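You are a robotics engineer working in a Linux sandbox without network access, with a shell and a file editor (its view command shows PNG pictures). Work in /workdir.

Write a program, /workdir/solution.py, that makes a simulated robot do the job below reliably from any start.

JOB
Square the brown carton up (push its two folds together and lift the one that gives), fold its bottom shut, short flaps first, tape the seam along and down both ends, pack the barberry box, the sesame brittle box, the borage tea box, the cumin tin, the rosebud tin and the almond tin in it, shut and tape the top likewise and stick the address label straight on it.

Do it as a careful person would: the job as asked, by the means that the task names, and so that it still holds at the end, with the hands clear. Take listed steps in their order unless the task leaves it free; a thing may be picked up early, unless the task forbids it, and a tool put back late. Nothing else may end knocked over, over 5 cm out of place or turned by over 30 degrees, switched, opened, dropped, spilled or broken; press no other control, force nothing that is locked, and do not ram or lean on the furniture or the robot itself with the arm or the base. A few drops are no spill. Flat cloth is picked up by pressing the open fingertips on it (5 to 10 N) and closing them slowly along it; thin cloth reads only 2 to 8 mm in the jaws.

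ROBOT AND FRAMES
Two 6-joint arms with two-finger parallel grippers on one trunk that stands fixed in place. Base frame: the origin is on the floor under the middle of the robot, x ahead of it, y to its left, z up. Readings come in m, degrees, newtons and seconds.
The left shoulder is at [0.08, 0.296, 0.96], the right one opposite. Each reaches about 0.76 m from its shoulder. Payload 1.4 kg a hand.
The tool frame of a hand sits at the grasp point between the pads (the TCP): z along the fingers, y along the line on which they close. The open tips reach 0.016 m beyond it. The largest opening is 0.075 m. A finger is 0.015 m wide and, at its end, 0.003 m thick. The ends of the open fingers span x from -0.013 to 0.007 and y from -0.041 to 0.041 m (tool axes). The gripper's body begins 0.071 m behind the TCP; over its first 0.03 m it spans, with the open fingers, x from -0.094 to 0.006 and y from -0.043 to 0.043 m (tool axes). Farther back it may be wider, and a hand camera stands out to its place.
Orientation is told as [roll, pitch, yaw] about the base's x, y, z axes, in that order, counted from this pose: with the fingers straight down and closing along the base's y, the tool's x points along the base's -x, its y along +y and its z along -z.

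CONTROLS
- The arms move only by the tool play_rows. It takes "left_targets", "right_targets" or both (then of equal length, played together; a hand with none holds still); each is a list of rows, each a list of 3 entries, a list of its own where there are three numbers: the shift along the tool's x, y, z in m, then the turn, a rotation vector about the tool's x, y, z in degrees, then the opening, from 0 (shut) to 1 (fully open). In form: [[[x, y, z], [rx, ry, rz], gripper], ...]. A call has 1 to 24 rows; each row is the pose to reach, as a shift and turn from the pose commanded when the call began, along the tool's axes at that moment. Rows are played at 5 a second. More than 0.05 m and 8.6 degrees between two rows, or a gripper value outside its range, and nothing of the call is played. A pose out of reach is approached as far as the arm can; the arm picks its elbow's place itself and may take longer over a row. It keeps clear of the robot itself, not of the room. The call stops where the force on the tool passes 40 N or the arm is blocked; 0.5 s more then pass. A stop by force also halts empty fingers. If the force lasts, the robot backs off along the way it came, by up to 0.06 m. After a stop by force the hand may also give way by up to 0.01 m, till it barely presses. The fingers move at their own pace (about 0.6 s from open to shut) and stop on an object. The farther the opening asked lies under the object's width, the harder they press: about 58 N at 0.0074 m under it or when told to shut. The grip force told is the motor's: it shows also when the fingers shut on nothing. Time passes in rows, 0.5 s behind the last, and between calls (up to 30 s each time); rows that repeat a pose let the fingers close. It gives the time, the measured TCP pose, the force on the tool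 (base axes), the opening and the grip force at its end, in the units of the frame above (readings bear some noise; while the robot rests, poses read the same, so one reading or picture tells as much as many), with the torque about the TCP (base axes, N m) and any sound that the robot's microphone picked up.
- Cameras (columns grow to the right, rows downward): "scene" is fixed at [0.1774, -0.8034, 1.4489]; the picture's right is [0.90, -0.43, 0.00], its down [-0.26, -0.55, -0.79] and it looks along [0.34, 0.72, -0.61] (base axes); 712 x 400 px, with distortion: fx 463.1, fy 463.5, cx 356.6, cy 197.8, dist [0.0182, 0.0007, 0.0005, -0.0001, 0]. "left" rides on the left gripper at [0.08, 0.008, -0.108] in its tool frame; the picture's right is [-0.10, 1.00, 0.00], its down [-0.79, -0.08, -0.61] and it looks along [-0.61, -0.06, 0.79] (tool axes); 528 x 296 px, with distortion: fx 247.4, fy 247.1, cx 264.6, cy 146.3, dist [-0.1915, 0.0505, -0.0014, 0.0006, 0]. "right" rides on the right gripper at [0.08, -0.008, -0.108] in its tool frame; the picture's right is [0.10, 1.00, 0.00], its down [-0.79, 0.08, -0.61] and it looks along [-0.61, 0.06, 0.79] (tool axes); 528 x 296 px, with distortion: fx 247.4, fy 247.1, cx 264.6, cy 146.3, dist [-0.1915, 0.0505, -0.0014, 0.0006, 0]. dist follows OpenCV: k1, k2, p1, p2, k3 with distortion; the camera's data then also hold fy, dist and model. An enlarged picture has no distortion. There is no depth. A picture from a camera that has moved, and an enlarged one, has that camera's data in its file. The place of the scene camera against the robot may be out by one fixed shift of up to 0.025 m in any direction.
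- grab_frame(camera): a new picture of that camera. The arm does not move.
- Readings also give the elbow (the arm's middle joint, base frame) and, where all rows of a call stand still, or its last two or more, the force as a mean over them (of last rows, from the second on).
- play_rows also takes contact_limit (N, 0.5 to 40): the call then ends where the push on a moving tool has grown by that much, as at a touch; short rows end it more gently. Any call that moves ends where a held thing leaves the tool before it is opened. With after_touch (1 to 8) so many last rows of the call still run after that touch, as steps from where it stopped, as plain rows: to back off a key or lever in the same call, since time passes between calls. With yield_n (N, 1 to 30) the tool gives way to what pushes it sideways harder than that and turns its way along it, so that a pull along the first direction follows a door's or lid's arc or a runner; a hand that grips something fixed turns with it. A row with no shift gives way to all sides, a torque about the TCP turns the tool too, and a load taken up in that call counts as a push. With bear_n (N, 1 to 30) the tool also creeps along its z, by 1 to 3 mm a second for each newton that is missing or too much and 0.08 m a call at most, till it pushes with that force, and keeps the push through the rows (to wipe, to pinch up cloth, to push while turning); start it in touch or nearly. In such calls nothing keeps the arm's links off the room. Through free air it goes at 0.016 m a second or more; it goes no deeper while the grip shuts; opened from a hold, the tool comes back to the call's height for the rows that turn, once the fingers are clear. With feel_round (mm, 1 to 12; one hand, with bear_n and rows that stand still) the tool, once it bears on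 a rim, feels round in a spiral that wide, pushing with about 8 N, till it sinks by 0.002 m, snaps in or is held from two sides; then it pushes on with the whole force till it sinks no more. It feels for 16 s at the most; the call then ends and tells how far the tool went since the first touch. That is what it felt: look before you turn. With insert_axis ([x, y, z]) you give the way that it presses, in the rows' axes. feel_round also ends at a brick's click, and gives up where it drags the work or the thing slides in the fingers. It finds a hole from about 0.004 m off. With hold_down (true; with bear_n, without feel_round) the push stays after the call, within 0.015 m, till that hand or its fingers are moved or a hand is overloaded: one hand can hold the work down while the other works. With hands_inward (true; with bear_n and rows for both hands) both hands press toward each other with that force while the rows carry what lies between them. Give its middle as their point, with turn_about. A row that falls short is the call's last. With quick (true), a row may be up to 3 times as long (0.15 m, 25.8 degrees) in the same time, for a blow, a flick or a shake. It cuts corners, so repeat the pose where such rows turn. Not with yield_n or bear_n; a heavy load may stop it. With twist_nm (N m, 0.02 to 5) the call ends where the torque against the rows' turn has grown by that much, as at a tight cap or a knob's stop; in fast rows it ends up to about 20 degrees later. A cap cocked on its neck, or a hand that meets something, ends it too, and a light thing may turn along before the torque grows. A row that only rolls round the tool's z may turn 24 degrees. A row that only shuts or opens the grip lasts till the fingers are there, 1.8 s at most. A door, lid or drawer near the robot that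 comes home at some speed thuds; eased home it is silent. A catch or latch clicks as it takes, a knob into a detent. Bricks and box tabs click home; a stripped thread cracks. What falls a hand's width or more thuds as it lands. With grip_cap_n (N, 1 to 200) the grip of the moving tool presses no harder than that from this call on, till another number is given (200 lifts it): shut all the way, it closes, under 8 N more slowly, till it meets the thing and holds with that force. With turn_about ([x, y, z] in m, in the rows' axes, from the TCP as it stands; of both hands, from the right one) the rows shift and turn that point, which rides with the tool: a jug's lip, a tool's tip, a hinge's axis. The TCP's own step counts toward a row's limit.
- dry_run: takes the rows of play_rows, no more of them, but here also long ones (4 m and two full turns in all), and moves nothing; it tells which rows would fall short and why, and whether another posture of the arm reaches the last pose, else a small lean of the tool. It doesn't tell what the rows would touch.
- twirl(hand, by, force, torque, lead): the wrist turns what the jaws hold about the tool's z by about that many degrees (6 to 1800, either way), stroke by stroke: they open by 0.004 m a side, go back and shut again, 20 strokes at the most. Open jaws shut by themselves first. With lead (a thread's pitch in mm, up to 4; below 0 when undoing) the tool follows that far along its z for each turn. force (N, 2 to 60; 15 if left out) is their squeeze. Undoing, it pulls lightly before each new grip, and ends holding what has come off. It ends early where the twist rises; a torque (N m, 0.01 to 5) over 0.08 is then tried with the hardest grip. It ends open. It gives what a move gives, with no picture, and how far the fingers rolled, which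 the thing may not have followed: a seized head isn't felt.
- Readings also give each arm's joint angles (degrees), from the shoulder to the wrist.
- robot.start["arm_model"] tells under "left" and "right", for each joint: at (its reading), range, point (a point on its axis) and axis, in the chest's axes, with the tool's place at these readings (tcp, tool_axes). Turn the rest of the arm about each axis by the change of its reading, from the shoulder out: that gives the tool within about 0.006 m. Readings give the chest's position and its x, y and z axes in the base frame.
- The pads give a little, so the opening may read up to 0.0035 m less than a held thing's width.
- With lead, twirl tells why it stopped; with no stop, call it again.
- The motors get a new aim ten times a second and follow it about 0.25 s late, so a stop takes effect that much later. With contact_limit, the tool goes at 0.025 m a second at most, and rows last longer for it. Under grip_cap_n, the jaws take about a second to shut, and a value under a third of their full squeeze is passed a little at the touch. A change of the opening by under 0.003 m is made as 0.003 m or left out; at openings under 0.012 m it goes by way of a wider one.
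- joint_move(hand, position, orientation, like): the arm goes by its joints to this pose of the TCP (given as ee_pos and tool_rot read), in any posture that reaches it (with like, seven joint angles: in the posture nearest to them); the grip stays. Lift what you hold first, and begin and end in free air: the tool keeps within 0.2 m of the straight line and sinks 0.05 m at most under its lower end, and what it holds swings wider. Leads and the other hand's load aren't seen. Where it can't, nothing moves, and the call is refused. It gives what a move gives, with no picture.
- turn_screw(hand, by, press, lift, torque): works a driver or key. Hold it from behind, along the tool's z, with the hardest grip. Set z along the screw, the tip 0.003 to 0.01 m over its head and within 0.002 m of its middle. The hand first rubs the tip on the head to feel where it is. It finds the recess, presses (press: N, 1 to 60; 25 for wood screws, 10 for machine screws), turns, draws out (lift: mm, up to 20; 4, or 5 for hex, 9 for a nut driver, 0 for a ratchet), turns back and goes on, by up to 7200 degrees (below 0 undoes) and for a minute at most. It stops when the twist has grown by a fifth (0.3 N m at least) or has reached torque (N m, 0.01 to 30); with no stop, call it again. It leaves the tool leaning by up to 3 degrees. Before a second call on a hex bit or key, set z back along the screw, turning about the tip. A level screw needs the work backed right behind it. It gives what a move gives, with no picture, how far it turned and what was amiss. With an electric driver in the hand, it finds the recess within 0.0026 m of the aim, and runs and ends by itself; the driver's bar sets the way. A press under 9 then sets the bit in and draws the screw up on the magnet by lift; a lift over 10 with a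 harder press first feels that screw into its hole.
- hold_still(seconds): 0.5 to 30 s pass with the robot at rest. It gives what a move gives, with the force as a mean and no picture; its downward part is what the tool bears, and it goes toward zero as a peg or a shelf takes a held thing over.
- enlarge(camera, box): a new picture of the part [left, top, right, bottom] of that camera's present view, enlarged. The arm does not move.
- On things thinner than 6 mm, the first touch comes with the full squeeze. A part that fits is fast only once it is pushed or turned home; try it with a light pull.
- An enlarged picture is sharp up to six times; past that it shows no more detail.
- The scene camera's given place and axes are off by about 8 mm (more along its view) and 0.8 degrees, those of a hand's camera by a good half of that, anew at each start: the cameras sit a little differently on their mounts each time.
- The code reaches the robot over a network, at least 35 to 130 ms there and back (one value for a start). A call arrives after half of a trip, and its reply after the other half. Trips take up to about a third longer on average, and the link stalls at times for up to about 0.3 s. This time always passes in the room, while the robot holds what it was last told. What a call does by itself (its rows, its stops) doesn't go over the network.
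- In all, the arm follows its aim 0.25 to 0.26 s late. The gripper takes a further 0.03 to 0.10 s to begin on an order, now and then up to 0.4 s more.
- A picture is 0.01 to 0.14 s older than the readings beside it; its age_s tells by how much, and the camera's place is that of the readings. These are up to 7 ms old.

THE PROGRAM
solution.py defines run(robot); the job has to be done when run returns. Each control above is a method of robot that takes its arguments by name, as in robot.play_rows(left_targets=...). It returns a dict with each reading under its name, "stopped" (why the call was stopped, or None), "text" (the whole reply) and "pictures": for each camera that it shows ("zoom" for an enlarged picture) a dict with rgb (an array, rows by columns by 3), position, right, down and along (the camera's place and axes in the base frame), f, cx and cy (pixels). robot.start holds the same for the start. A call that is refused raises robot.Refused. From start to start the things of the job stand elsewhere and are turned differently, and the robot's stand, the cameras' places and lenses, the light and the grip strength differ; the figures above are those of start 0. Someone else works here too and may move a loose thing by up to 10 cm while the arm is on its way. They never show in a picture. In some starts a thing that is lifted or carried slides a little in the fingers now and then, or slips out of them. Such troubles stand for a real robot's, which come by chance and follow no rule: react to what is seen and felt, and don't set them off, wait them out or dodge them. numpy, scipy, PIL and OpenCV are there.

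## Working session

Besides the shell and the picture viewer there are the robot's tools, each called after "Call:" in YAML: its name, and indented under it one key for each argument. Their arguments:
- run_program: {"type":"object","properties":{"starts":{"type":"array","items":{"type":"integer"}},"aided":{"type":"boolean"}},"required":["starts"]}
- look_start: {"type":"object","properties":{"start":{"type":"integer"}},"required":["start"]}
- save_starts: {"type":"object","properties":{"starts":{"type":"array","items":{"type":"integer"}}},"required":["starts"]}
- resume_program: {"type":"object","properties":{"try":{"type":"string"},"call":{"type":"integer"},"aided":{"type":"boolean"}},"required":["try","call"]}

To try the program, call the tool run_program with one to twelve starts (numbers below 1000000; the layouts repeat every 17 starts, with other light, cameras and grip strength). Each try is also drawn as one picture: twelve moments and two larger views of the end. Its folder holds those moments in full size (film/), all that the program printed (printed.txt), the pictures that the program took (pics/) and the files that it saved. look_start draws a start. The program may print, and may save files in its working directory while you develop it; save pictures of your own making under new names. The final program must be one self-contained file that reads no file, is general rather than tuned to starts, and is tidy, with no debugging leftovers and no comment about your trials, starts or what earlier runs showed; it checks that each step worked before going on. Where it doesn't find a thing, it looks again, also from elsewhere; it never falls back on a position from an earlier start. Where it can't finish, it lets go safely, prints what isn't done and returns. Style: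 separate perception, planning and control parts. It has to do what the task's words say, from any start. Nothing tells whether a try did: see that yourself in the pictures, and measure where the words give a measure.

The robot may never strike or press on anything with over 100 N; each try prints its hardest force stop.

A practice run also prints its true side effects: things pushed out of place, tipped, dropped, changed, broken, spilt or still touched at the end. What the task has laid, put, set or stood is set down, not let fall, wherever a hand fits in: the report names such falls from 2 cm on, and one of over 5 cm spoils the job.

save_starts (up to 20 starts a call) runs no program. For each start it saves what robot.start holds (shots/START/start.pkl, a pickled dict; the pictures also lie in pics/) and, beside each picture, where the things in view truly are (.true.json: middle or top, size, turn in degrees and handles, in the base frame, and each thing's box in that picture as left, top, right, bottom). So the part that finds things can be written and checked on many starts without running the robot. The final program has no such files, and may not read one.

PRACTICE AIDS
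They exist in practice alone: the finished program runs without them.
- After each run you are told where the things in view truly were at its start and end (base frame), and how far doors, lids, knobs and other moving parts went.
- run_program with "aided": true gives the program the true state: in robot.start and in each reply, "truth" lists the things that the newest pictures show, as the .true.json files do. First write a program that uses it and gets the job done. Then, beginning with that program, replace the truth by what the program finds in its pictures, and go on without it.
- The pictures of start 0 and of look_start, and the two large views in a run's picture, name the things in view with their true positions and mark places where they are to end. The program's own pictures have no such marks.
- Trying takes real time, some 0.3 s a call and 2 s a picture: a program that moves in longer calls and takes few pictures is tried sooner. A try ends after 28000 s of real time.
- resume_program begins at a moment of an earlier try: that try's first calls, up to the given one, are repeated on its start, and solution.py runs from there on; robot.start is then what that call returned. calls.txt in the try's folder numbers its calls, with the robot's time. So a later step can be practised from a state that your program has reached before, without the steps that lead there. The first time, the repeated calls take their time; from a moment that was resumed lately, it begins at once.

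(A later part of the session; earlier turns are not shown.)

View /workdir/view/a.png

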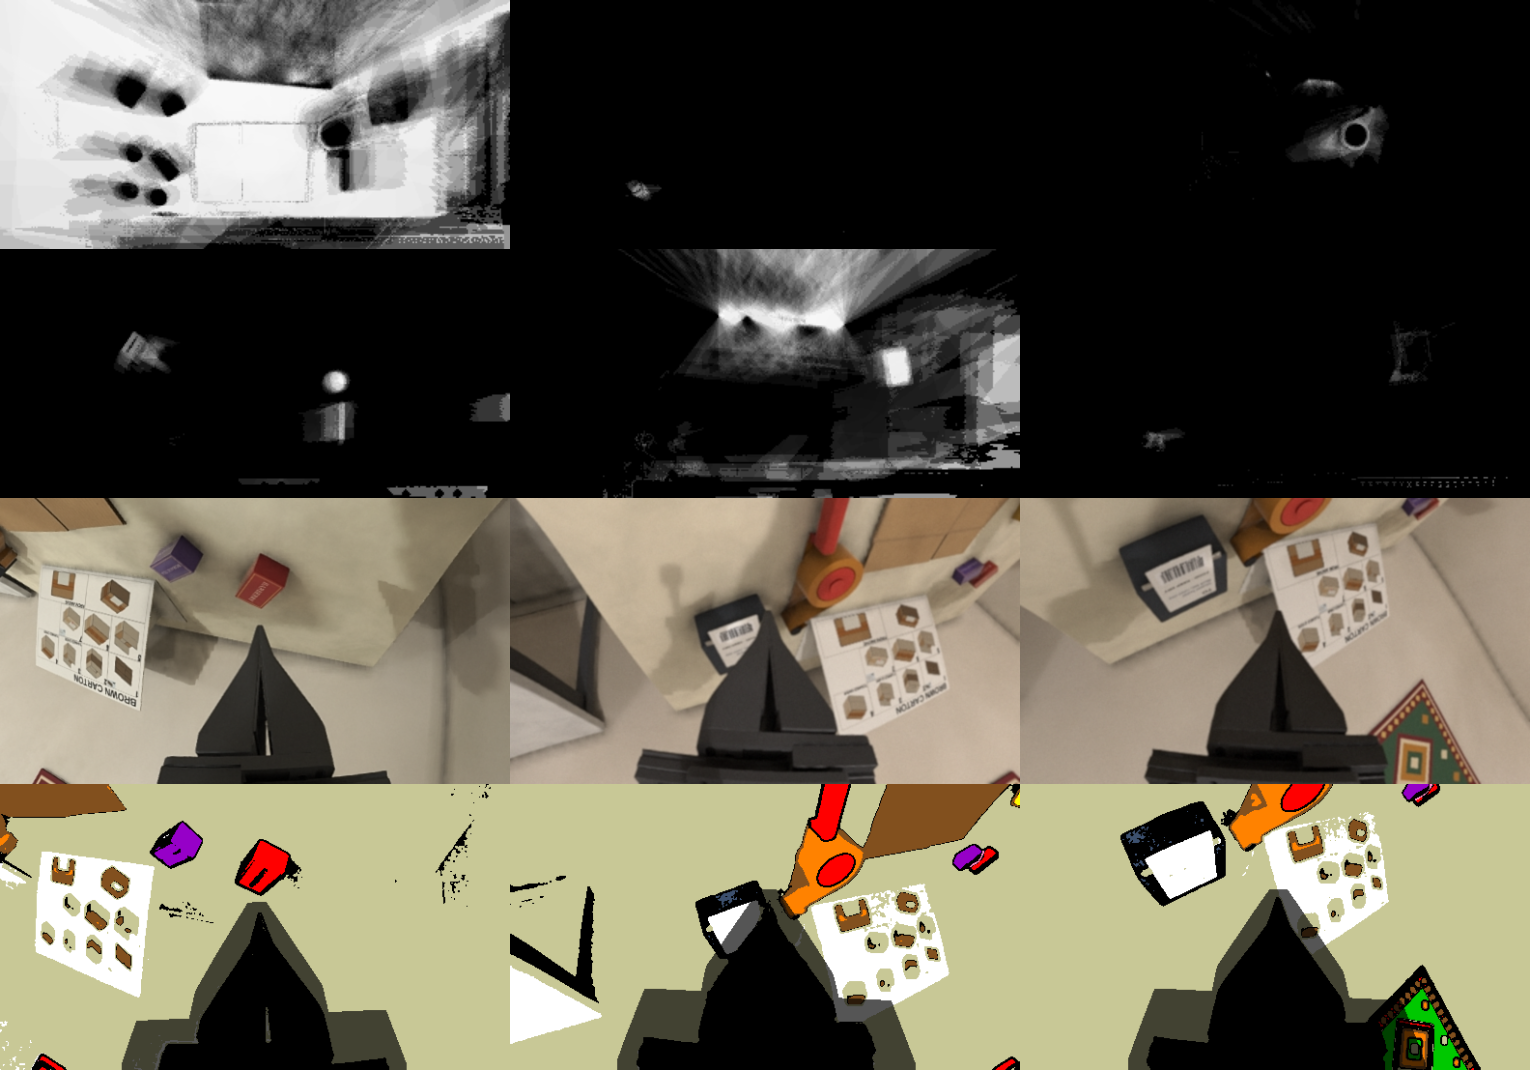

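Call:
run_program:
  starts: [2,5,9,10,11,31]
  aided: true

```text
start 2: the program ran to its end; ended at 109 s after 75 calls; force stops 0; side effects: none; picture: runs/063_start2/film.png
truly, at the start (base frame, m): brown carton middle [0.473, 0.071, 0.742], turned -88.0 degrees; barberry box middle [0.369, 0.34, 0.758], turned 169.0 degrees; brown carton inside top [0.428, 0.07, 0.818], turned -88.0 degrees; sesame brittle box middle [0.437, 0.236, 0.755], turned -179.0 degrees; borage tea box middle [0.654, 0.427, 0.76], turned -49.0 degrees; cumin tin middle [0.5, 0.365, 0.759], turned -20.0 degrees; rosebud tin middle [0.396, 0.436, 0.76], turned 31.0 degrees; almond tin middle [0.639, 0.215, 0.76], turned -8.0 degrees; address label middle [0.517, -0.475, 0.815], turned -52.0 degrees; brown carton back bottom flap middle [0.389, -0.082, 0.751], turned to 0.0 degrees (shut 90.0, open 0.0); brown carton front bottom flap middle [0.384, 0.068, 0.742], turned to 0.0 degrees (shut 90.0, open 0.0); brown carton left bottom flap middle [0.386, 0.104, 0.748], turned to 0.0 degrees (shut 90.0, open 0.0); brown carton back wall middle [0.478, -0.078, 0.751], turned to 178.0 degrees (shut 90.0, open 0.0); brown carton left wall middle [0.471, 0.107, 0.748], turned to 2.0 degrees (shut 90.0, open 0.0); red tape gun middle [0.456, -0.258, 0.769], turned 8.0 degrees; brown carton back top flap middle [0.567, -0.075, 0.751], turned to 0.0 degrees (shut 90.0, open 0.0)
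truly, at the end (base frame, m): brown carton middle [0.473, 0.071, 0.742], turned -88.0 degrees; barberry box middle [0.369, 0.34, 0.758], turned 169.0 degrees; brown carton inside top [0.428, 0.07, 0.818], turned -88.0 degrees; sesame brittle box middle [0.437, 0.236, 0.755], turned -179.0 degrees; borage tea box middle [0.654, 0.427, 0.76], turned -49.0 degrees; cumin tin middle [0.5, 0.365, 0.759], turned -20.0 degrees; rosebud tin middle [0.396, 0.436, 0.76], turned 31.0 degrees; almond tin middle [0.639, 0.215, 0.76], turned -8.0 degrees; address label middle [0.517, -0.475, 0.815], turned -52.0 degrees; label feeder middle [0.538, -0.46, 0.777], turned -52.0 degrees; red tape gun middle [0.456, -0.258, 0.769], turned 8.0 degrees
truly, parts that move: brown carton back bottom flap turns from 90 (shut) to 0 (open) degrees: 0 at the start, 0 to 0 on the way, 0 at the end; brown carton front bottom flap turns from 90 (shut) to 0 (open) degrees: 0 at the start, 0 to 0 on the way, 0 at the end; brown carton left bottom flap turns from 90 (shut) to 0 (open) degrees: 0 at the start, 0 to 0 on the way, 0 at the end; brown carton back wall turns from 90 (shut) to 0 (open) degrees: 178 at the start, 178 to 178 on the way, 178 at the end; brown carton left wall turns from 90 (shut) to 0 (open) degrees: 2 at the start, 2 to 2 on the way, 2 at the end; brown carton back top flap turns from 90 (shut) to 0 (open) degrees: 0 at the start, 0 to 0 on the way, 0 at the end; brown carton left top flap turns from 90 (shut) to 0 (open) degrees: 0 at the start, 0 to 0 on the way, 0 at the end; brown carton front top flap turns from 90 (shut) to 0 (open) degrees: 0 at the start, 0 to 0 on the way, 0 at the end

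start 5: the program ran to its end; ended at 105 s after 75 calls; force stops 0; side effects: none; picture: runs/063_start5/film.png
truly, at the start (base frame, m): brown carton middle [0.435, 0.019, 0.742], turned -64.0 degrees; barberry box middle [0.387, 0.226, 0.758], turned 142.0 degrees; brown carton inside top [0.394, 0.0, 0.818], turned -64.0 degrees; sesame brittle box middle [0.701, 0.415, 0.755], turned -48.0 degrees; borage tea box middle [0.638, 0.234, 0.76], turned -117.0 degrees; cumin tin middle [0.559, 0.392, 0.759], turned 42.0 degrees; rosebud tin middle [0.434, 0.407, 0.76], turned 132.0 degrees; almond tin middle [0.498, 0.28, 0.76], turned 104.0 degrees; address label middle [0.511, -0.507, 0.815], turned -116.0 degrees; brown carton left bottom flap middle [0.343, 0.013, 0.748], turned to 0.0 degrees (shut 90.0, open 0.0); brown carton front bottom flap middle [0.355, -0.02, 0.742], turned to 0.0 degrees (shut 90.0, open 0.0); brown carton left wall middle [0.419, 0.051, 0.748], turned to 2.0 degrees (shut 90.0, open 0.0); brown carton back bottom flap middle [0.421, -0.154, 0.751], turned to 0.0 degrees (shut 90.0, open 0.0); brown carton back wall middle [0.5, -0.115, 0.751], turned to 178.0 degrees (shut 90.0, open 0.0); brown carton left top flap middle [0.495, 0.088, 0.748], turned to 0.0 degrees (shut 90.0, open 0.0); brown carton front top flap middle [0.514, 0.058, 0.742], turned to 0.0 degrees (shut 90.0, open 0.0)
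truly, at the end (base frame, m): brown carton middle [0.435, 0.019, 0.742], turned -64.0 degrees; barberry box middle [0.387, 0.226, 0.758], turned 142.0 degrees; brown carton inside top [0.394, 0.0, 0.818], turned -64.0 degrees; sesame brittle box middle [0.701, 0.415, 0.755], turned -48.0 degrees; borage tea box middle [0.638, 0.234, 0.76], turned -117.0 degrees; cumin tin middle [0.559, 0.392, 0.759], turned 42.0 degrees; rosebud tin middle [0.434, 0.407, 0.76], turned 132.0 degrees; almond tin middle [0.498, 0.28, 0.76], turned 104.0 degrees; address label middle [0.511, -0.507, 0.815], turned -116.0 degrees; label feeder middle [0.534, -0.518, 0.777], turned -116.0 degrees; red tape gun middle [0.471, -0.335, 0.769], turned 7.0 degrees
truly, parts that move: brown carton left bottom flap turns from 90 (shut) to 0 (open) degrees: 0 at the start, 0 to 0 on the way, 0 at the end; brown carton front bottom flap turns from 90 (shut) to 0 (open) degrees: 0 at the start, 0 to 0 on the way, 0 at the end; brown carton left wall turns from 90 (shut) to 0 (open) degrees: 2 at the start, 2 to 2 on the way, 2 at the end; brown carton back bottom flap turns from 90 (shut) to 0 (open) degrees: 0 at the start, 0 to 0 on the way, 0 at the end; brown carton back wall turns from 90 (shut) to 0 (open) degrees: 178 at the start, 178 to 178 on the way, 178 at the end; brown carton left top flap turns from 90 (shut) to 0 (open) degrees: 0 at the start, 0 to 0 on the way, 0 at the end; brown carton front top flap turns from 90 (shut) to 0 (open) degrees: 0 at the start, 0 to 0 on the way, 0 at the end; brown carton back top flap turns from 90 (shut) to 0 (open) degrees: 0 at the start, 0 to 0 on the way, 0 at the end

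start 9: the program ran to its end; ended at 109 s after 75 calls; force stops 0; side effects: none; picture: runs/063_start9/film.png
truly, at the start (base frame, m): brown carton middle [0.447, -0.001, 0.742], turned -76.0 degrees; barberry box middle [0.518, 0.204, 0.758], turned 36.0 degrees; brown carton inside top [0.404, -0.013, 0.818], turned -76.0 degrees; sesame brittle box middle [0.535, 0.331, 0.755], turned -161.0 degrees; borage tea box middle [0.623, 0.444, 0.76], turned -174.0 degrees; cumin tin middle [0.385, 0.299, 0.759], turned -78.0 degrees; rosebud tin middle [0.456, 0.499, 0.76], turned 125.0 degrees; almond tin middle [0.705, 0.146, 0.76], turned 176.0 degrees; address label middle [0.501, -0.52, 0.815], turned -61.0 degrees; brown carton left bottom flap middle [0.356, 0.011, 0.748], turned to 0.0 degrees (shut 90.0, open 0.0); brown carton front bottom flap middle [0.361, -0.024, 0.742], turned to 0.0 degrees (shut 90.0, open 0.0); brown carton back bottom flap middle [0.398, -0.169, 0.751], turned to 0.0 degrees (shut 90.0, open 0.0); brown carton left wall middle [0.438, 0.033, 0.748], turned to 2.0 degrees (shut 90.0, open 0.0); brown carton right bottom flap middle [0.411, -0.202, 0.744], turned to -0.0 degrees (shut 90.0, open 0.0); brown carton back wall middle [0.484, -0.147, 0.751], turned to 178.0 degrees (shut 90.0, open 0.0); brown carton right wall middle [0.493, -0.181, 0.744], turned to 2.0 degrees (shut 90.0, open 0.0)
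truly, at the end (base frame, m): brown carton middle [0.447, -0.001, 0.742], turned -76.0 degrees; barberry box middle [0.518, 0.204, 0.758], turned 36.0 degrees; brown carton inside top [0.404, -0.013, 0.818], turned -76.0 degrees; sesame brittle box middle [0.535, 0.331, 0.755], turned -161.0 degrees; borage tea box middle [0.623, 0.444, 0.76], turned -174.0 degrees; cumin tin middle [0.385, 0.299, 0.759], turned -78.0 degrees; rosebud tin middle [0.456, 0.499, 0.76], turned 125.0 degrees; almond tin middle [0.705, 0.146, 0.76], turned 176.0 degrees; address label middle [0.501, -0.52, 0.815], turned -61.0 degrees; label feeder middle [0.524, -0.508, 0.777], turned -61.0 degrees
truly, parts that move: brown carton left bottom flap turns from 90 (shut) to 0 (open) degrees: 0 at the start, 0 to 0 on the way, 0 at the end; brown carton front bottom flap turns from 90 (shut) to 0 (open) degrees: 0 at the start, 0 to 0 on the way, 0 at the end; brown carton back bottom flap turns from 90 (shut) to 0 (open) degrees: 0 at the start, 0 to 0 on the way, 0 at the end; brown carton left wall turns from 90 (shut) to 0 (open) degrees: 2 at the start, 2 to 2 on the way, 2 at the end; brown carton right bottom flap turns from 90 (shut) to 0 (open) degrees: -0 at the start, -0 to -0 on the way, -0 at the end; brown carton back wall turns from 90 (shut) to 0 (open) degrees: 178 at the start, 178 to 178 on the way, 178 at the end; brown carton right wall turns from 90 (shut) to 0 (open) degrees: 2 at the start, 2 to 2 on the way, 2 at the end; brown carton left top flap turns from 90 (shut) to 0 (open) degrees: 0 at the start, 0 to 0 on the way, 0 at the end

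start 10: the program ran to its end; ended at 107 s after 75 calls; force stops 0; side effects: none; picture: runs/063_start10/film.png
truly, at the start (base frame, m): brown carton middle [0.426, 0.104, 0.742], turned -123.0 degrees; barberry box middle [0.369, 0.377, 0.758], turned 9.0 degrees; brown carton inside top [0.389, 0.128, 0.818], turned -123.0 degrees; sesame brittle box middle [0.523, 0.414, 0.755], turned 91.0 degrees; borage tea box middle [0.475, 0.597, 0.76], turned -83.0 degrees; cumin tin middle [0.525, 0.301, 0.759], turned 38.0 degrees; rosebud tin middle [0.445, 0.486, 0.76], turned 18.0 degrees; almond tin middle [0.265, 0.408, 0.76], turned 158.0 degrees; address label middle [0.574, -0.398, 0.815], turned -104.0 degrees; brown carton back bottom flap middle [0.269, 0.027, 0.751], turned to 0.0 degrees (shut 90.0, open 0.0); brown carton right bottom flap middle [0.253, -0.004, 0.744], turned to -0.0 degrees (shut 90.0, open 0.0); brown carton back wall middle [0.344, -0.021, 0.751], turned to 178.0 degrees (shut 90.0, open 0.0); brown carton front bottom flap middle [0.352, 0.153, 0.742], turned to 0.0 degrees (shut 90.0, open 0.0); brown carton back top flap middle [0.418, -0.07, 0.751], turned to 0.0 degrees (shut 90.0, open 0.0); brown carton left bottom flap middle [0.374, 0.18, 0.748], turned to 0.0 degrees (shut 90.0, open 0.0); brown carton left wall middle [0.445, 0.133, 0.748], turned to 2.0 degrees (shut 90.0, open 0.0)
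truly, at the end (base frame, m): brown carton middle [0.426, 0.104, 0.742], turned -123.0 degrees; barberry box middle [0.369, 0.377, 0.758], turned 9.0 degrees; brown carton inside top [0.389, 0.128, 0.818], turned -123.0 degrees; sesame brittle box middle [0.523, 0.414, 0.755], turned 91.0 degrees; borage tea box middle [0.475, 0.597, 0.76], turned -83.0 degrees; cumin tin middle [0.525, 0.301, 0.759], turned 38.0 degrees; rosebud tin middle [0.445, 0.486, 0.76], turned 18.0 degrees; almond tin middle [0.265, 0.408, 0.76], turned 158.0 degrees; address label middle [0.574, -0.398, 0.815], turned -104.0 degrees; brown carton left bottom flap middle [0.374, 0.18, 0.748], turned to 0.0 degrees (shut 90.0, open 0.0); brown carton front bottom flap middle [0.352, 0.153, 0.742], turned to 0.0 degrees (shut 90.0, open 0.0)
truly, parts that move: brown carton back bottom flap turns from 90 (shut) to 0 (open) degrees: 0 at the start, 0 to 0 on the way, 0 at the end; brown carton right bottom flap turns from 90 (shut) to 0 (open) degrees: -0 at the start, -0 to -0 on the way, -0 at the end; brown carton back wall turns from 90 (shut) to 0 (open) degrees: 178 at the start, 178 to 178 on the way, 178 at the end; brown carton front bottom flap turns from 90 (shut) to 0 (open) degrees: 0 at the start, 0 to 0 on the way, 0 at the end; brown carton back top flap turns from 90 (shut) to 0 (open) degrees: 0 at the start, 0 to 0 on the way, 0 at the end; brown carton left bottom flap turns from 90 (shut) to 0 (open) degrees: 0 at the start, 0 to 0 on the way, 0 at the end; brown carton left wall turns from 90 (shut) to 0 (open) degrees: 2 at the start, 2 to 2 on the way, 2 at the end; brown carton left top flap turns from 90 (shut) to 0 (open) degrees: 0 at the start, 0 to 0 on the way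, 0 at the end

start 11: the program ran to its end; ended at 110 s after 75 calls; force stops 0; side effects: none; picture: runs/063_start11/film.png
truly, at the start (base frame, m): brown carton middle [0.456, 0.185, 0.742], turned -84.0 degrees; barberry box middle [0.309, 0.391, 0.758], turned -179.0 degrees; brown carton inside top [0.412, 0.18, 0.818], turned -84.0 degrees; sesame brittle box middle [0.475, 0.408, 0.755], turned -99.0 degrees; borage tea box middle [0.567, 0.38, 0.76], turned -93.0 degrees; cumin tin middle [0.302, 0.481, 0.759], turned -152.0 degrees; rosebud tin middle [0.447, 0.532, 0.76], turned -18.0 degrees; almond tin middle [0.326, 0.591, 0.76], turned -43.0 degrees; address label middle [0.395, -0.358, 0.815], turned -90.0 degrees; brown carton back bottom flap middle [0.384, 0.026, 0.751], turned to 0.0 degrees (shut 90.0, open 0.0); brown carton left bottom flap middle [0.368, 0.21, 0.748], turned to 0.0 degrees (shut 90.0, open 0.0); brown carton back wall middle [0.472, 0.036, 0.751], turned to 178.0 degrees (shut 90.0, open 0.0); brown carton front bottom flap middle [0.368, 0.175, 0.742], turned to 0.0 degrees (shut 90.0, open 0.0); brown carton left wall middle [0.452, 0.22, 0.748], turned to 2.0 degrees (shut 90.0, open 0.0); red tape gun middle [0.445, -0.158, 0.769], turned -6.0 degrees; brown carton back top flap middle [0.561, 0.045, 0.751], turned to 0.0 degrees (shut 90.0, open 0.0)
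truly, at the end (base frame, m): brown carton middle [0.456, 0.185, 0.742], turned -84.0 degrees; barberry box middle [0.309, 0.391, 0.758], turned -179.0 degrees; brown carton inside top [0.412, 0.18, 0.818], turned -84.0 degrees; sesame brittle box middle [0.475, 0.408, 0.755], turned -99.0 degrees; borage tea box middle [0.567, 0.38, 0.76], turned -93.0 degrees; cumin tin middle [0.302, 0.481, 0.759], turned -152.0 degrees; rosebud tin middle [0.447, 0.532, 0.76], turned -18.0 degrees; almond tin middle [0.326, 0.591, 0.76], turned -43.0 degrees; address label middle [0.395, -0.358, 0.815], turned -90.0 degrees; label feeder middle [0.421, -0.359, 0.777], turned -90.0 degrees; brown carton left bottom flap middle [0.368, 0.21, 0.748], turned to 0.0 degrees (shut 90.0, open 0.0)
truly, parts that move: brown carton back bottom flap turns from 90 (shut) to 0 (open) degrees: 0 at the start, 0 to 0 on the way, 0 at the end; brown carton left bottom flap turns from 90 (shut) to 0 (open) degrees: 0 at the start, 0 to 0 on the way, 0 at the end; brown carton back wall turns from 90 (shut) to 0 (open) degrees: 178 at the start, 178 to 178 on the way, 178 at the end; brown carton front bottom flap turns from 90 (shut) to 0 (open) degrees: 0 at the start, 0 to 0 on the way, 0 at the end; brown carton left wall turns from 90 (shut) to 0 (open) degrees: 2 at the start, 2 to 2 on the way, 2 at the end; brown carton back top flap turns from 90 (shut) to 0 (open) degrees: 0 at the start, 0 to 0 on the way, 0 at the end; brown carton left top flap turns from 90 (shut) to 0 (open) degrees: 0 at the start, 0 to 0 on the way, 0 at the end; brown carton front top flap turns from 90 (shut) to 0 (open) degrees: 0 at the start, 0 to 0 on the way, 0 at the end

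start 31: the program ran to its end; ended at 106 s after 75 calls; force stops 0; side effects: none; picture: runs/063_start31/film.png
truly, at the start (base frame, m): brown carton middle [0.405, -0.025, 0.742], turned -90.0 degrees; barberry box middle [0.292, 0.157, 0.758], turned 9.0 degrees; brown carton inside top [0.36, -0.025, 0.818], turned -90.0 degrees; sesame brittle box middle [0.461, 0.211, 0.755], turned 144.0 degrees; borage tea box middle [0.593, -0.113, 0.76], turned 27.0 degrees; cumin tin middle [0.298, 0.381, 0.759], turned -84.0 degrees; rosebud tin middle [0.259, 0.279, 0.76], turned 131.0 degrees; almond tin middle [0.62, 0.273, 0.76], turned -130.0 degrees; address label middle [0.46, -0.54, 0.815], turned -90.0 degrees; brown carton left bottom flap middle [0.32, 0.01, 0.748], turned to 0.0 degrees (shut 90.0, open 0.0); brown carton left wall middle [0.405, 0.01, 0.748], turned to 2.0 degrees (shut 90.0, open 0.0); brown carton back bottom flap middle [0.316, -0.175, 0.751], turned to 0.0 degrees (shut 90.0, open 0.0); brown carton front bottom flap middle [0.316, -0.025, 0.742], turned to 0.0 degrees (shut 90.0, open 0.0); brown carton left top flap middle [0.49, 0.01, 0.748], turned to 0.0 degrees (shut 90.0, open 0.0); brown carton right bottom flap middle [0.32, -0.21, 0.744], turned to -0.0 degrees (shut 90.0, open 0.0); brown carton back wall middle [0.405, -0.175, 0.751], turned to 178.0 degrees (shut 90.0, open 0.0)
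truly, at the end (base frame, m): brown carton middle [0.405, -0.025, 0.742], turned -90.0 degrees; barberry box middle [0.292, 0.157, 0.758], turned 9.0 degrees; brown carton inside top [0.36, -0.025, 0.818], turned -90.0 degrees; sesame brittle box middle [0.461, 0.211, 0.755], turned 144.0 degrees; borage tea box middle [0.593, -0.113, 0.76], turned 27.0 degrees; cumin tin middle [0.298, 0.381, 0.759], turned -84.0 degrees; rosebud tin middle [0.259, 0.279, 0.76], turned 131.0 degrees; almond tin middle [0.62, 0.273, 0.76], turned -130.0 degrees; address label middle [0.46, -0.54, 0.815], turned -90.0 degrees; red tape gun middle [0.418, -0.386, 0.769], turned 2.0 degrees; label feeder middle [0.486, -0.54, 0.777], turned -90.0 degrees; brown carton back bottom flap middle [0.316, -0.175, 0.751], turned to 0.0 degrees (shut 90.0, open 0.0); brown carton right wall middle [0.405, -0.21, 0.744], turned to 2.0 degrees (shut 90.0, open 0.0)
truly, parts that move: brown carton left bottom flap turns from 90 (shut) to 0 (open) degrees: 0 at the start, 0 to 0 on the way, 0 at the end; brown carton left wall turns from 90 (shut) to 0 (open) degrees: 2 at the start, 2 to 2 on the way, 2 at the end; brown carton back bottom flap turns from 90 (shut) to 0 (open) degrees: 0 at the start, 0 to 0 on the way, 0 at the end; brown carton front bottom flap turns from 90 (shut) to 0 (open) degrees: 0 at the start, 0 to 0 on the way, 0 at the end; brown carton left top flap turns from 90 (shut) to 0 (open) degrees: 0 at the start, 0 to 0 on the way, 0 at the end; brown carton right bottom flap turns from 90 (shut) to 0 (open) degrees: -0 at the start, -0 to -0 on the way, -0 at the end; brown carton back wall turns from 90 (shut) to 0 (open) degrees: 178 at the start, 178 to 178 on the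 way, 178 at the end; brown carton right wall turns from 90 (shut) to 0 (open) degrees: 2 at the start, 2 to 2 on the way, 2 at the end
```

```bash
cd /workdir; ls; wc -l src/*.py dev/*.py; cat src/a_geom.py
```

```text
__pycache__
dev
pics
runs
shots
solution.py
src
start0
view
   250 src/a_geom.py
   197 src/b_things.py
   423 src/c_see.py
   154 src/d_plan.py
   190 src/e_control.py
   116 src/f_eyes.py
    21 dev/base0.py
     6 dev/bp.py
    24 dev/c1.py
    24 dev/c2.py
    28 dev/c3.py
    28 dev/cal0.py
    48 dev/cal1.py
    67 dev/cal2.py
    14 dev/cal3.py
    32 dev/cal4.py
    24 dev/cal5.py
    20 dev/col0.py
    42 dev/coll.py
   279 dev/ctl0.py
    19 dev/d1.py
    17 dev/e1.py
    19 dev/e2.py
    13 dev/e3.py
    11 dev/e4.py
    41 dev/fitb.py
    19 dev/fitb2.py
    19 dev/fitk.py
    17 dev/g1.py
    14 dev/g2.py
    11 dev/g3.py
    17 dev/g4.py
    13 dev/g5.py
   172 dev/geom0.py
    27 dev/harness.py
    35 dev/k0.py
    15 dev/k1.py
    33 dev/k2.py
    10 dev/l0.py
    10 dev/l1.py
    13 dev/l2.py
    14 dev/l3.py
     6 dev/lib.py
    15 dev/mont.py
     9 dev/mv.py
     4 dev/off.py
    15 dev/p0.py
     7 dev/res.py
    14 dev/s1.py
    12 dev/s2.py
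   140 dev/see0.py
     6 dev/show.py
     2 dev/t0.py
    28 dev/t1.py
    10 dev/t2.py
    18 dev/t_survey.py
    22 dev/top.py
    18 dev/top2.py
     8 dev/x_tour.py
  2880 total
import functools
import itertools
import math

import cv2
import numpy as np
from scipy import ndimage
from scipy.spatial import distance
from scipy.spatial.transform import Rotation

# ======================================================================================
# Geometry
# ======================================================================================

X, Y, Z = np.eye(3)
FINGERS_DOWN = np.diag([-1.0, 1.0, -1.0])
HANDS = ("left", "right")
SIDE = {"left": 1, "right": -1}
OTHER = {"left": "right", "right": "left"}


def vec(*values):
    return np.array(values, float)


def cross(a, b):
    return vec(a[1] * b[2] - a[2] * b[1], a[2] * b[0] - a[0] * b[2], a[0] * b[1] - a[1] * b[0])


def unit(v):
    return np.asarray(v, float) / np.linalg.norm(v)


def sind(degrees):
    return math.sin(math.radians(degrees))


def cosd(degrees):
    return math.cos(math.radians(degrees))


def wrap(degrees, period=360.0):
    return (degrees + period / 2) % period - period / 2


def heading(v):
    return math.degrees(math.atan2(v[1], v[0]))


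def level(degrees):
    return vec(cosd(degrees), sind(degrees), 0.0)


def turn(axis, degrees):
    return Rotation.from_rotvec(unit(axis) * math.radians(degrees)).as_matrix()


def turn_vector(matrix):
    """The rotation vector of a matrix, in degrees."""
    return Rotation.from_matrix(matrix[:3, :3]).as_rotvec(degrees=True)


def pose(position=(0.0, 0.0, 0.0), axes=np.eye(3)):
    result = np.eye(4)
    result[:3, :3], result[:3, 3] = axes, position
    return result


def inverse(p):
    return pose(-p[:3, :3].T @ p[:3, 3], p[:3, :3].T)


def apply(p, points):
    return np.asarray(points, float) @ p[:3, :3].T + p[:3, 3]


def shifted(p, shift):
    return pose(p[:3, 3] + shift, p[:3, :3])


def turned_about(p, point, axis, degrees):
    r = turn(axis, degrees)
    return pose(point + r @ (p[:3, 3] - point), r @ p[:3, :3])


def blend(a, b, share):
    step = Rotation.from_rotvec(turn_vector(a[:3, :3].T @ b[:3, :3]) * share, degrees=True)
    return pose(a[:3, 3] + (b[:3, 3] - a[:3, 3]) * share, a[:3, :3] @ step.as_matrix())


def gap(a, b):
    """Distance and angle between two poses."""
    return np.linalg.norm(a[:3, 3] - b[:3, 3]), np.linalg.norm(turn_vector(a[:3, :3].T @ b[:3, :3]))


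def tool_axes(along, camera_side):
    """Tool axes with the fingers along one direction and the camera toward another."""
    z = unit(along)
    x = unit(camera_side - z * (z @ camera_side))
    return np.column_stack([x, cross(z, x), z])


def from_angles(roll, pitch, yaw):
    return Rotation.from_euler("xyz", [roll, pitch, yaw], degrees=True).as_matrix() @ FINGERS_DOWN


def to_angles(axes):
    return Rotation.from_matrix(axes @ FINGERS_DOWN.T).as_euler("xyz", degrees=True)


def nudge(values):
    """A small shift (m) and turn (degrees) as a pose."""
    return pose(values[:3], Rotation.from_rotvec(values[3:], degrees=True).as_matrix())


def lying(x, y, degrees, z):
    return pose((x, y, z), turn(Z, degrees))


def block(low, high):
    return np.array([(x, y, z) for x in (low[0], high[0]) for y in (low[1], high[1]) for z in (low[2], high[2])], float)


def drum(x, y, radius, low, high):
    return np.array([(x + radius * cosd(a), y + radius * sind(a), z) for a in range(0, 360, 15) for z in (low, high)])


def depth_inside(polygon, points):
    """How far points lie inside a convex polygon whose corners run anticlockwise."""
    edges = np.roll(polygon, -1, 0) - polygon
    normals = edges[:, ::-1] * vec(-1, 1) / (np.linalg.norm(edges, axis=1, keepdims=True) + 1e-12)
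    return np.min(points @ normals.T - np.sum(polygon * normals, axis=1), axis=1)


def robust_fit(residuals, x, tolerance, weight=1.0, steps=3):
    """Gauss-Newton with outliers played down. x counts in standard deviations from what was expected."""
    misses = residuals(x)
    slopes = np.column_stack([(residuals(x + step) - misses) / 0.01 for step in np.eye(len(x)) * 0.01])
    for _ in range(steps):
        trust = weight / (1 + (misses / tolerance) ** 2)
        normal = slopes.T @ (slopes * trust[:, None]) + np.eye(len(x))
        x = x - np.linalg.solve(normal, slopes.T @ (trust * misses) + x)
        misses = residuals(x)
    return x, np.sqrt(np.diag(np.linalg.inv(normal)))


# ======================================================================================
# The arms' kinematics: base yaw, shoulder, elbow, wrist pitch, wrist yaw, roll
# ======================================================================================

ARM_BASE = {"left": vec(0.06, 0.3, 0.96), "right": vec(0.06, -0.3, 0.96)}
SHOULDER_OUT, UPPER_ARM, FOREARM, FOREARM_BEND, WRIST_LINK = 0.02, 0.264, 0.2524, 13.77, 0.074
WRIST_TO_TCP = vec(0.044, 0.0, 0.1666)
JOINT_LOW = vec(-140, -88, 2, -88, -88, -118)
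JOINT_HIGH = vec(140, 118, 175, 88, 88, 118)
MOTOR_GIVE = np.degrees(1 / vec(78, 78, 78, 11, 11, 10))  # degrees per N m
GEAR_GIVE = vec(0.03, 0.045, 0.02, 0.3, 0.3, 0.3)  # the same, hidden from the readings
GEAR_SAG = vec(0, 0.1, 0, 0.1, 0.13, 0.07)  # play that the weight takes up
GEAR_LAG = vec(0.11, 0.04, 0.03, 0.02, 0.05, 0.03)  # play that the last movement takes up
LINK_WEIGHTS = vec(9.8, 8.8, 4.4, 3.9, 7.4)


def joints_for(hand, p):
    """Joint angles for a tool pose, and the millimetres by which the arm could stretch further."""
    wrist = p[:3, 3] - p[:3, :3] @ WRIST_TO_TCP - ARM_BASE[hand]
    yaw = heading(wrist)
    out, side = level(yaw), level(yaw + 90)
    z = p[:3, 2]
    swing = math.degrees(math.asin(max(-1.0, min(1.0, z @ side))))
    pitch = math.degrees(math.atan2(z @ out, z[2]))
    pitch += 360 * (pitch < -60)
    r = wrist @ out - SHOULDER_OUT - WRIST_LINK * sind(pitch)
    h = wrist[2] - WRIST_LINK * cosd(pitch)
    cosine = (r * r + h * h - UPPER_ARM ** 2 - FOREARM ** 2) / (2 * UPPER_ARM * FOREARM)
    bend = math.degrees(math.acos(max(-1.0, min(1.0, cosine))))
    shoulder = math.degrees(math.atan2(r, h) - math.atan2(FOREARM * sind(bend), UPPER_ARM + FOREARM * cosd(bend)))
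    elbow = bend + FOREARM_BEND
    x0 = -sind(pitch) * Z + cosd(pitch) * out
    roll = math.degrees(math.atan2(cross(z, x0) @ p[:3, 0], x0 @ p[:3, 0]))
    q = vec(yaw, shoulder, elbow, pitch - shoulder - elbow, swing, roll)
    return q, (UPPER_ARM + FOREARM - math.hypot(r, h)) * 1000


def arm_frames(hand, q):
    """Shoulder, elbow, wrist pitch and wrist points, and the tool pose, for joint angles."""
    out, side = level(q[0]), level(q[0] + 90)

    def link(angle):
        return sind(angle) * out + cosd(angle) * Z

    pitch = q[1] + q[2] + q[3]
    shoulder = ARM_BASE[hand] + SHOULDER_OUT * out
    elbow = shoulder + UPPER_ARM * link(q[1])
    knuckle = elbow + FOREARM * link(q[1] + q[2] - FOREARM_BEND)
    wrist = knuckle + WRIST_LINK * link(pitch)
    z = cosd(q[4]) * link(pitch) + sind(q[4]) * side
    x0 = link(pitch + 90)
    x = cosd(q[5]) * x0 + sind(q[5]) * cross(z, x0)
    axes = np.column_stack([x, cross(z, x), z])
    return np.array([shoulder, elbow, knuckle, wrist]), pose(wrist + axes @ WRIST_TO_TCP, axes)


def joint_torques(hand, q, loads):
    """Torques of (force, point) pairs about the joints, and the torques of the arm's own weight."""
    points, tool = arm_frames(hand, q)
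    side = level(q[0] + 90)
    axes = np.array([Z, side, side, side, cross(unit(points[3] - points[2]), side), tool[:3, 2]])
    pivots = np.vstack([ARM_BASE[hand], points, points[3]])
    outer = sum((np.sum(np.cross(point - pivots, force) * axes, axis=1) for force, point in loads), np.zeros(6))
    centres = np.array([points[:2].mean(0), points[1:3].mean(0), points[3], points[3], apply(tool, (-0.035, 0, -0.085))])
    levers = np.cross(axes, Z)
    moments = levers @ centres.T - np.sum(levers * pivots, axis=1)[:, None]
    return outer, np.triu(moments, -1) @ LINK_WEIGHTS


class Arm:
    """Ties one arm's readings to where it truly is: joint offsets, camera mount and stand."""

    SPREAD = vec(0.8, 0.5, 0.5, 3, 2, 1.5, 0.004, 0.004, 0.004, 0.5, 0.5, 0.5, 0.015, 0.008, 0.008, 0.5, 0.8)

    def __init__(self, hand, errors=np.zeros(17)):
        self.hand = hand
        errors = errors * self.SPREAD
        self.offsets, self.mount = errors[:6], nudge(errors[6:12])
        self.stand = pose(ARM_BASE[hand]) @ nudge(np.r_[errors[12:], 0]) @ pose(-ARM_BASE[hand])

    def give(self, q, loads=()):
        """How far the links yield beyond their readings while the tool exerts the loads."""
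        outer, weight = joint_torques(self.hand, q, loads)
        return GEAR_GIVE * (weight - outer) + GEAR_SAG * np.tanh((weight - outer) / 0.1)

    def pose_at(self, q):
        return self.stand @ arm_frames(self.hand, q)[1]

    def joints(self, p):
        """The links' true angles for a true pose, and their distance from the limits."""
        q, stretch = joints_for(self.hand, inverse(self.stand) @ p)
        return q, min(self.margin(q), stretch)

    def margin(self, q):
        return min(np.min(q - self.offsets - JOINT_LOW), np.min(JOINT_HIGH - q + self.offsets))

    def reading(self, p, loads=()):
        """The joint readings at which the tool truly is at p."""
        q = self.joints(p)[0]
        return q - self.offsets - self.give(q, loads)

    def order(self, p, loads=()):
        """The joint angles to order, so that the soft arm exerts the loads at p."""
        return self.reading(p, loads) + MOTOR_GIVE * joint_torques(self.hand, self.joints(p)[0], loads)[0]
```

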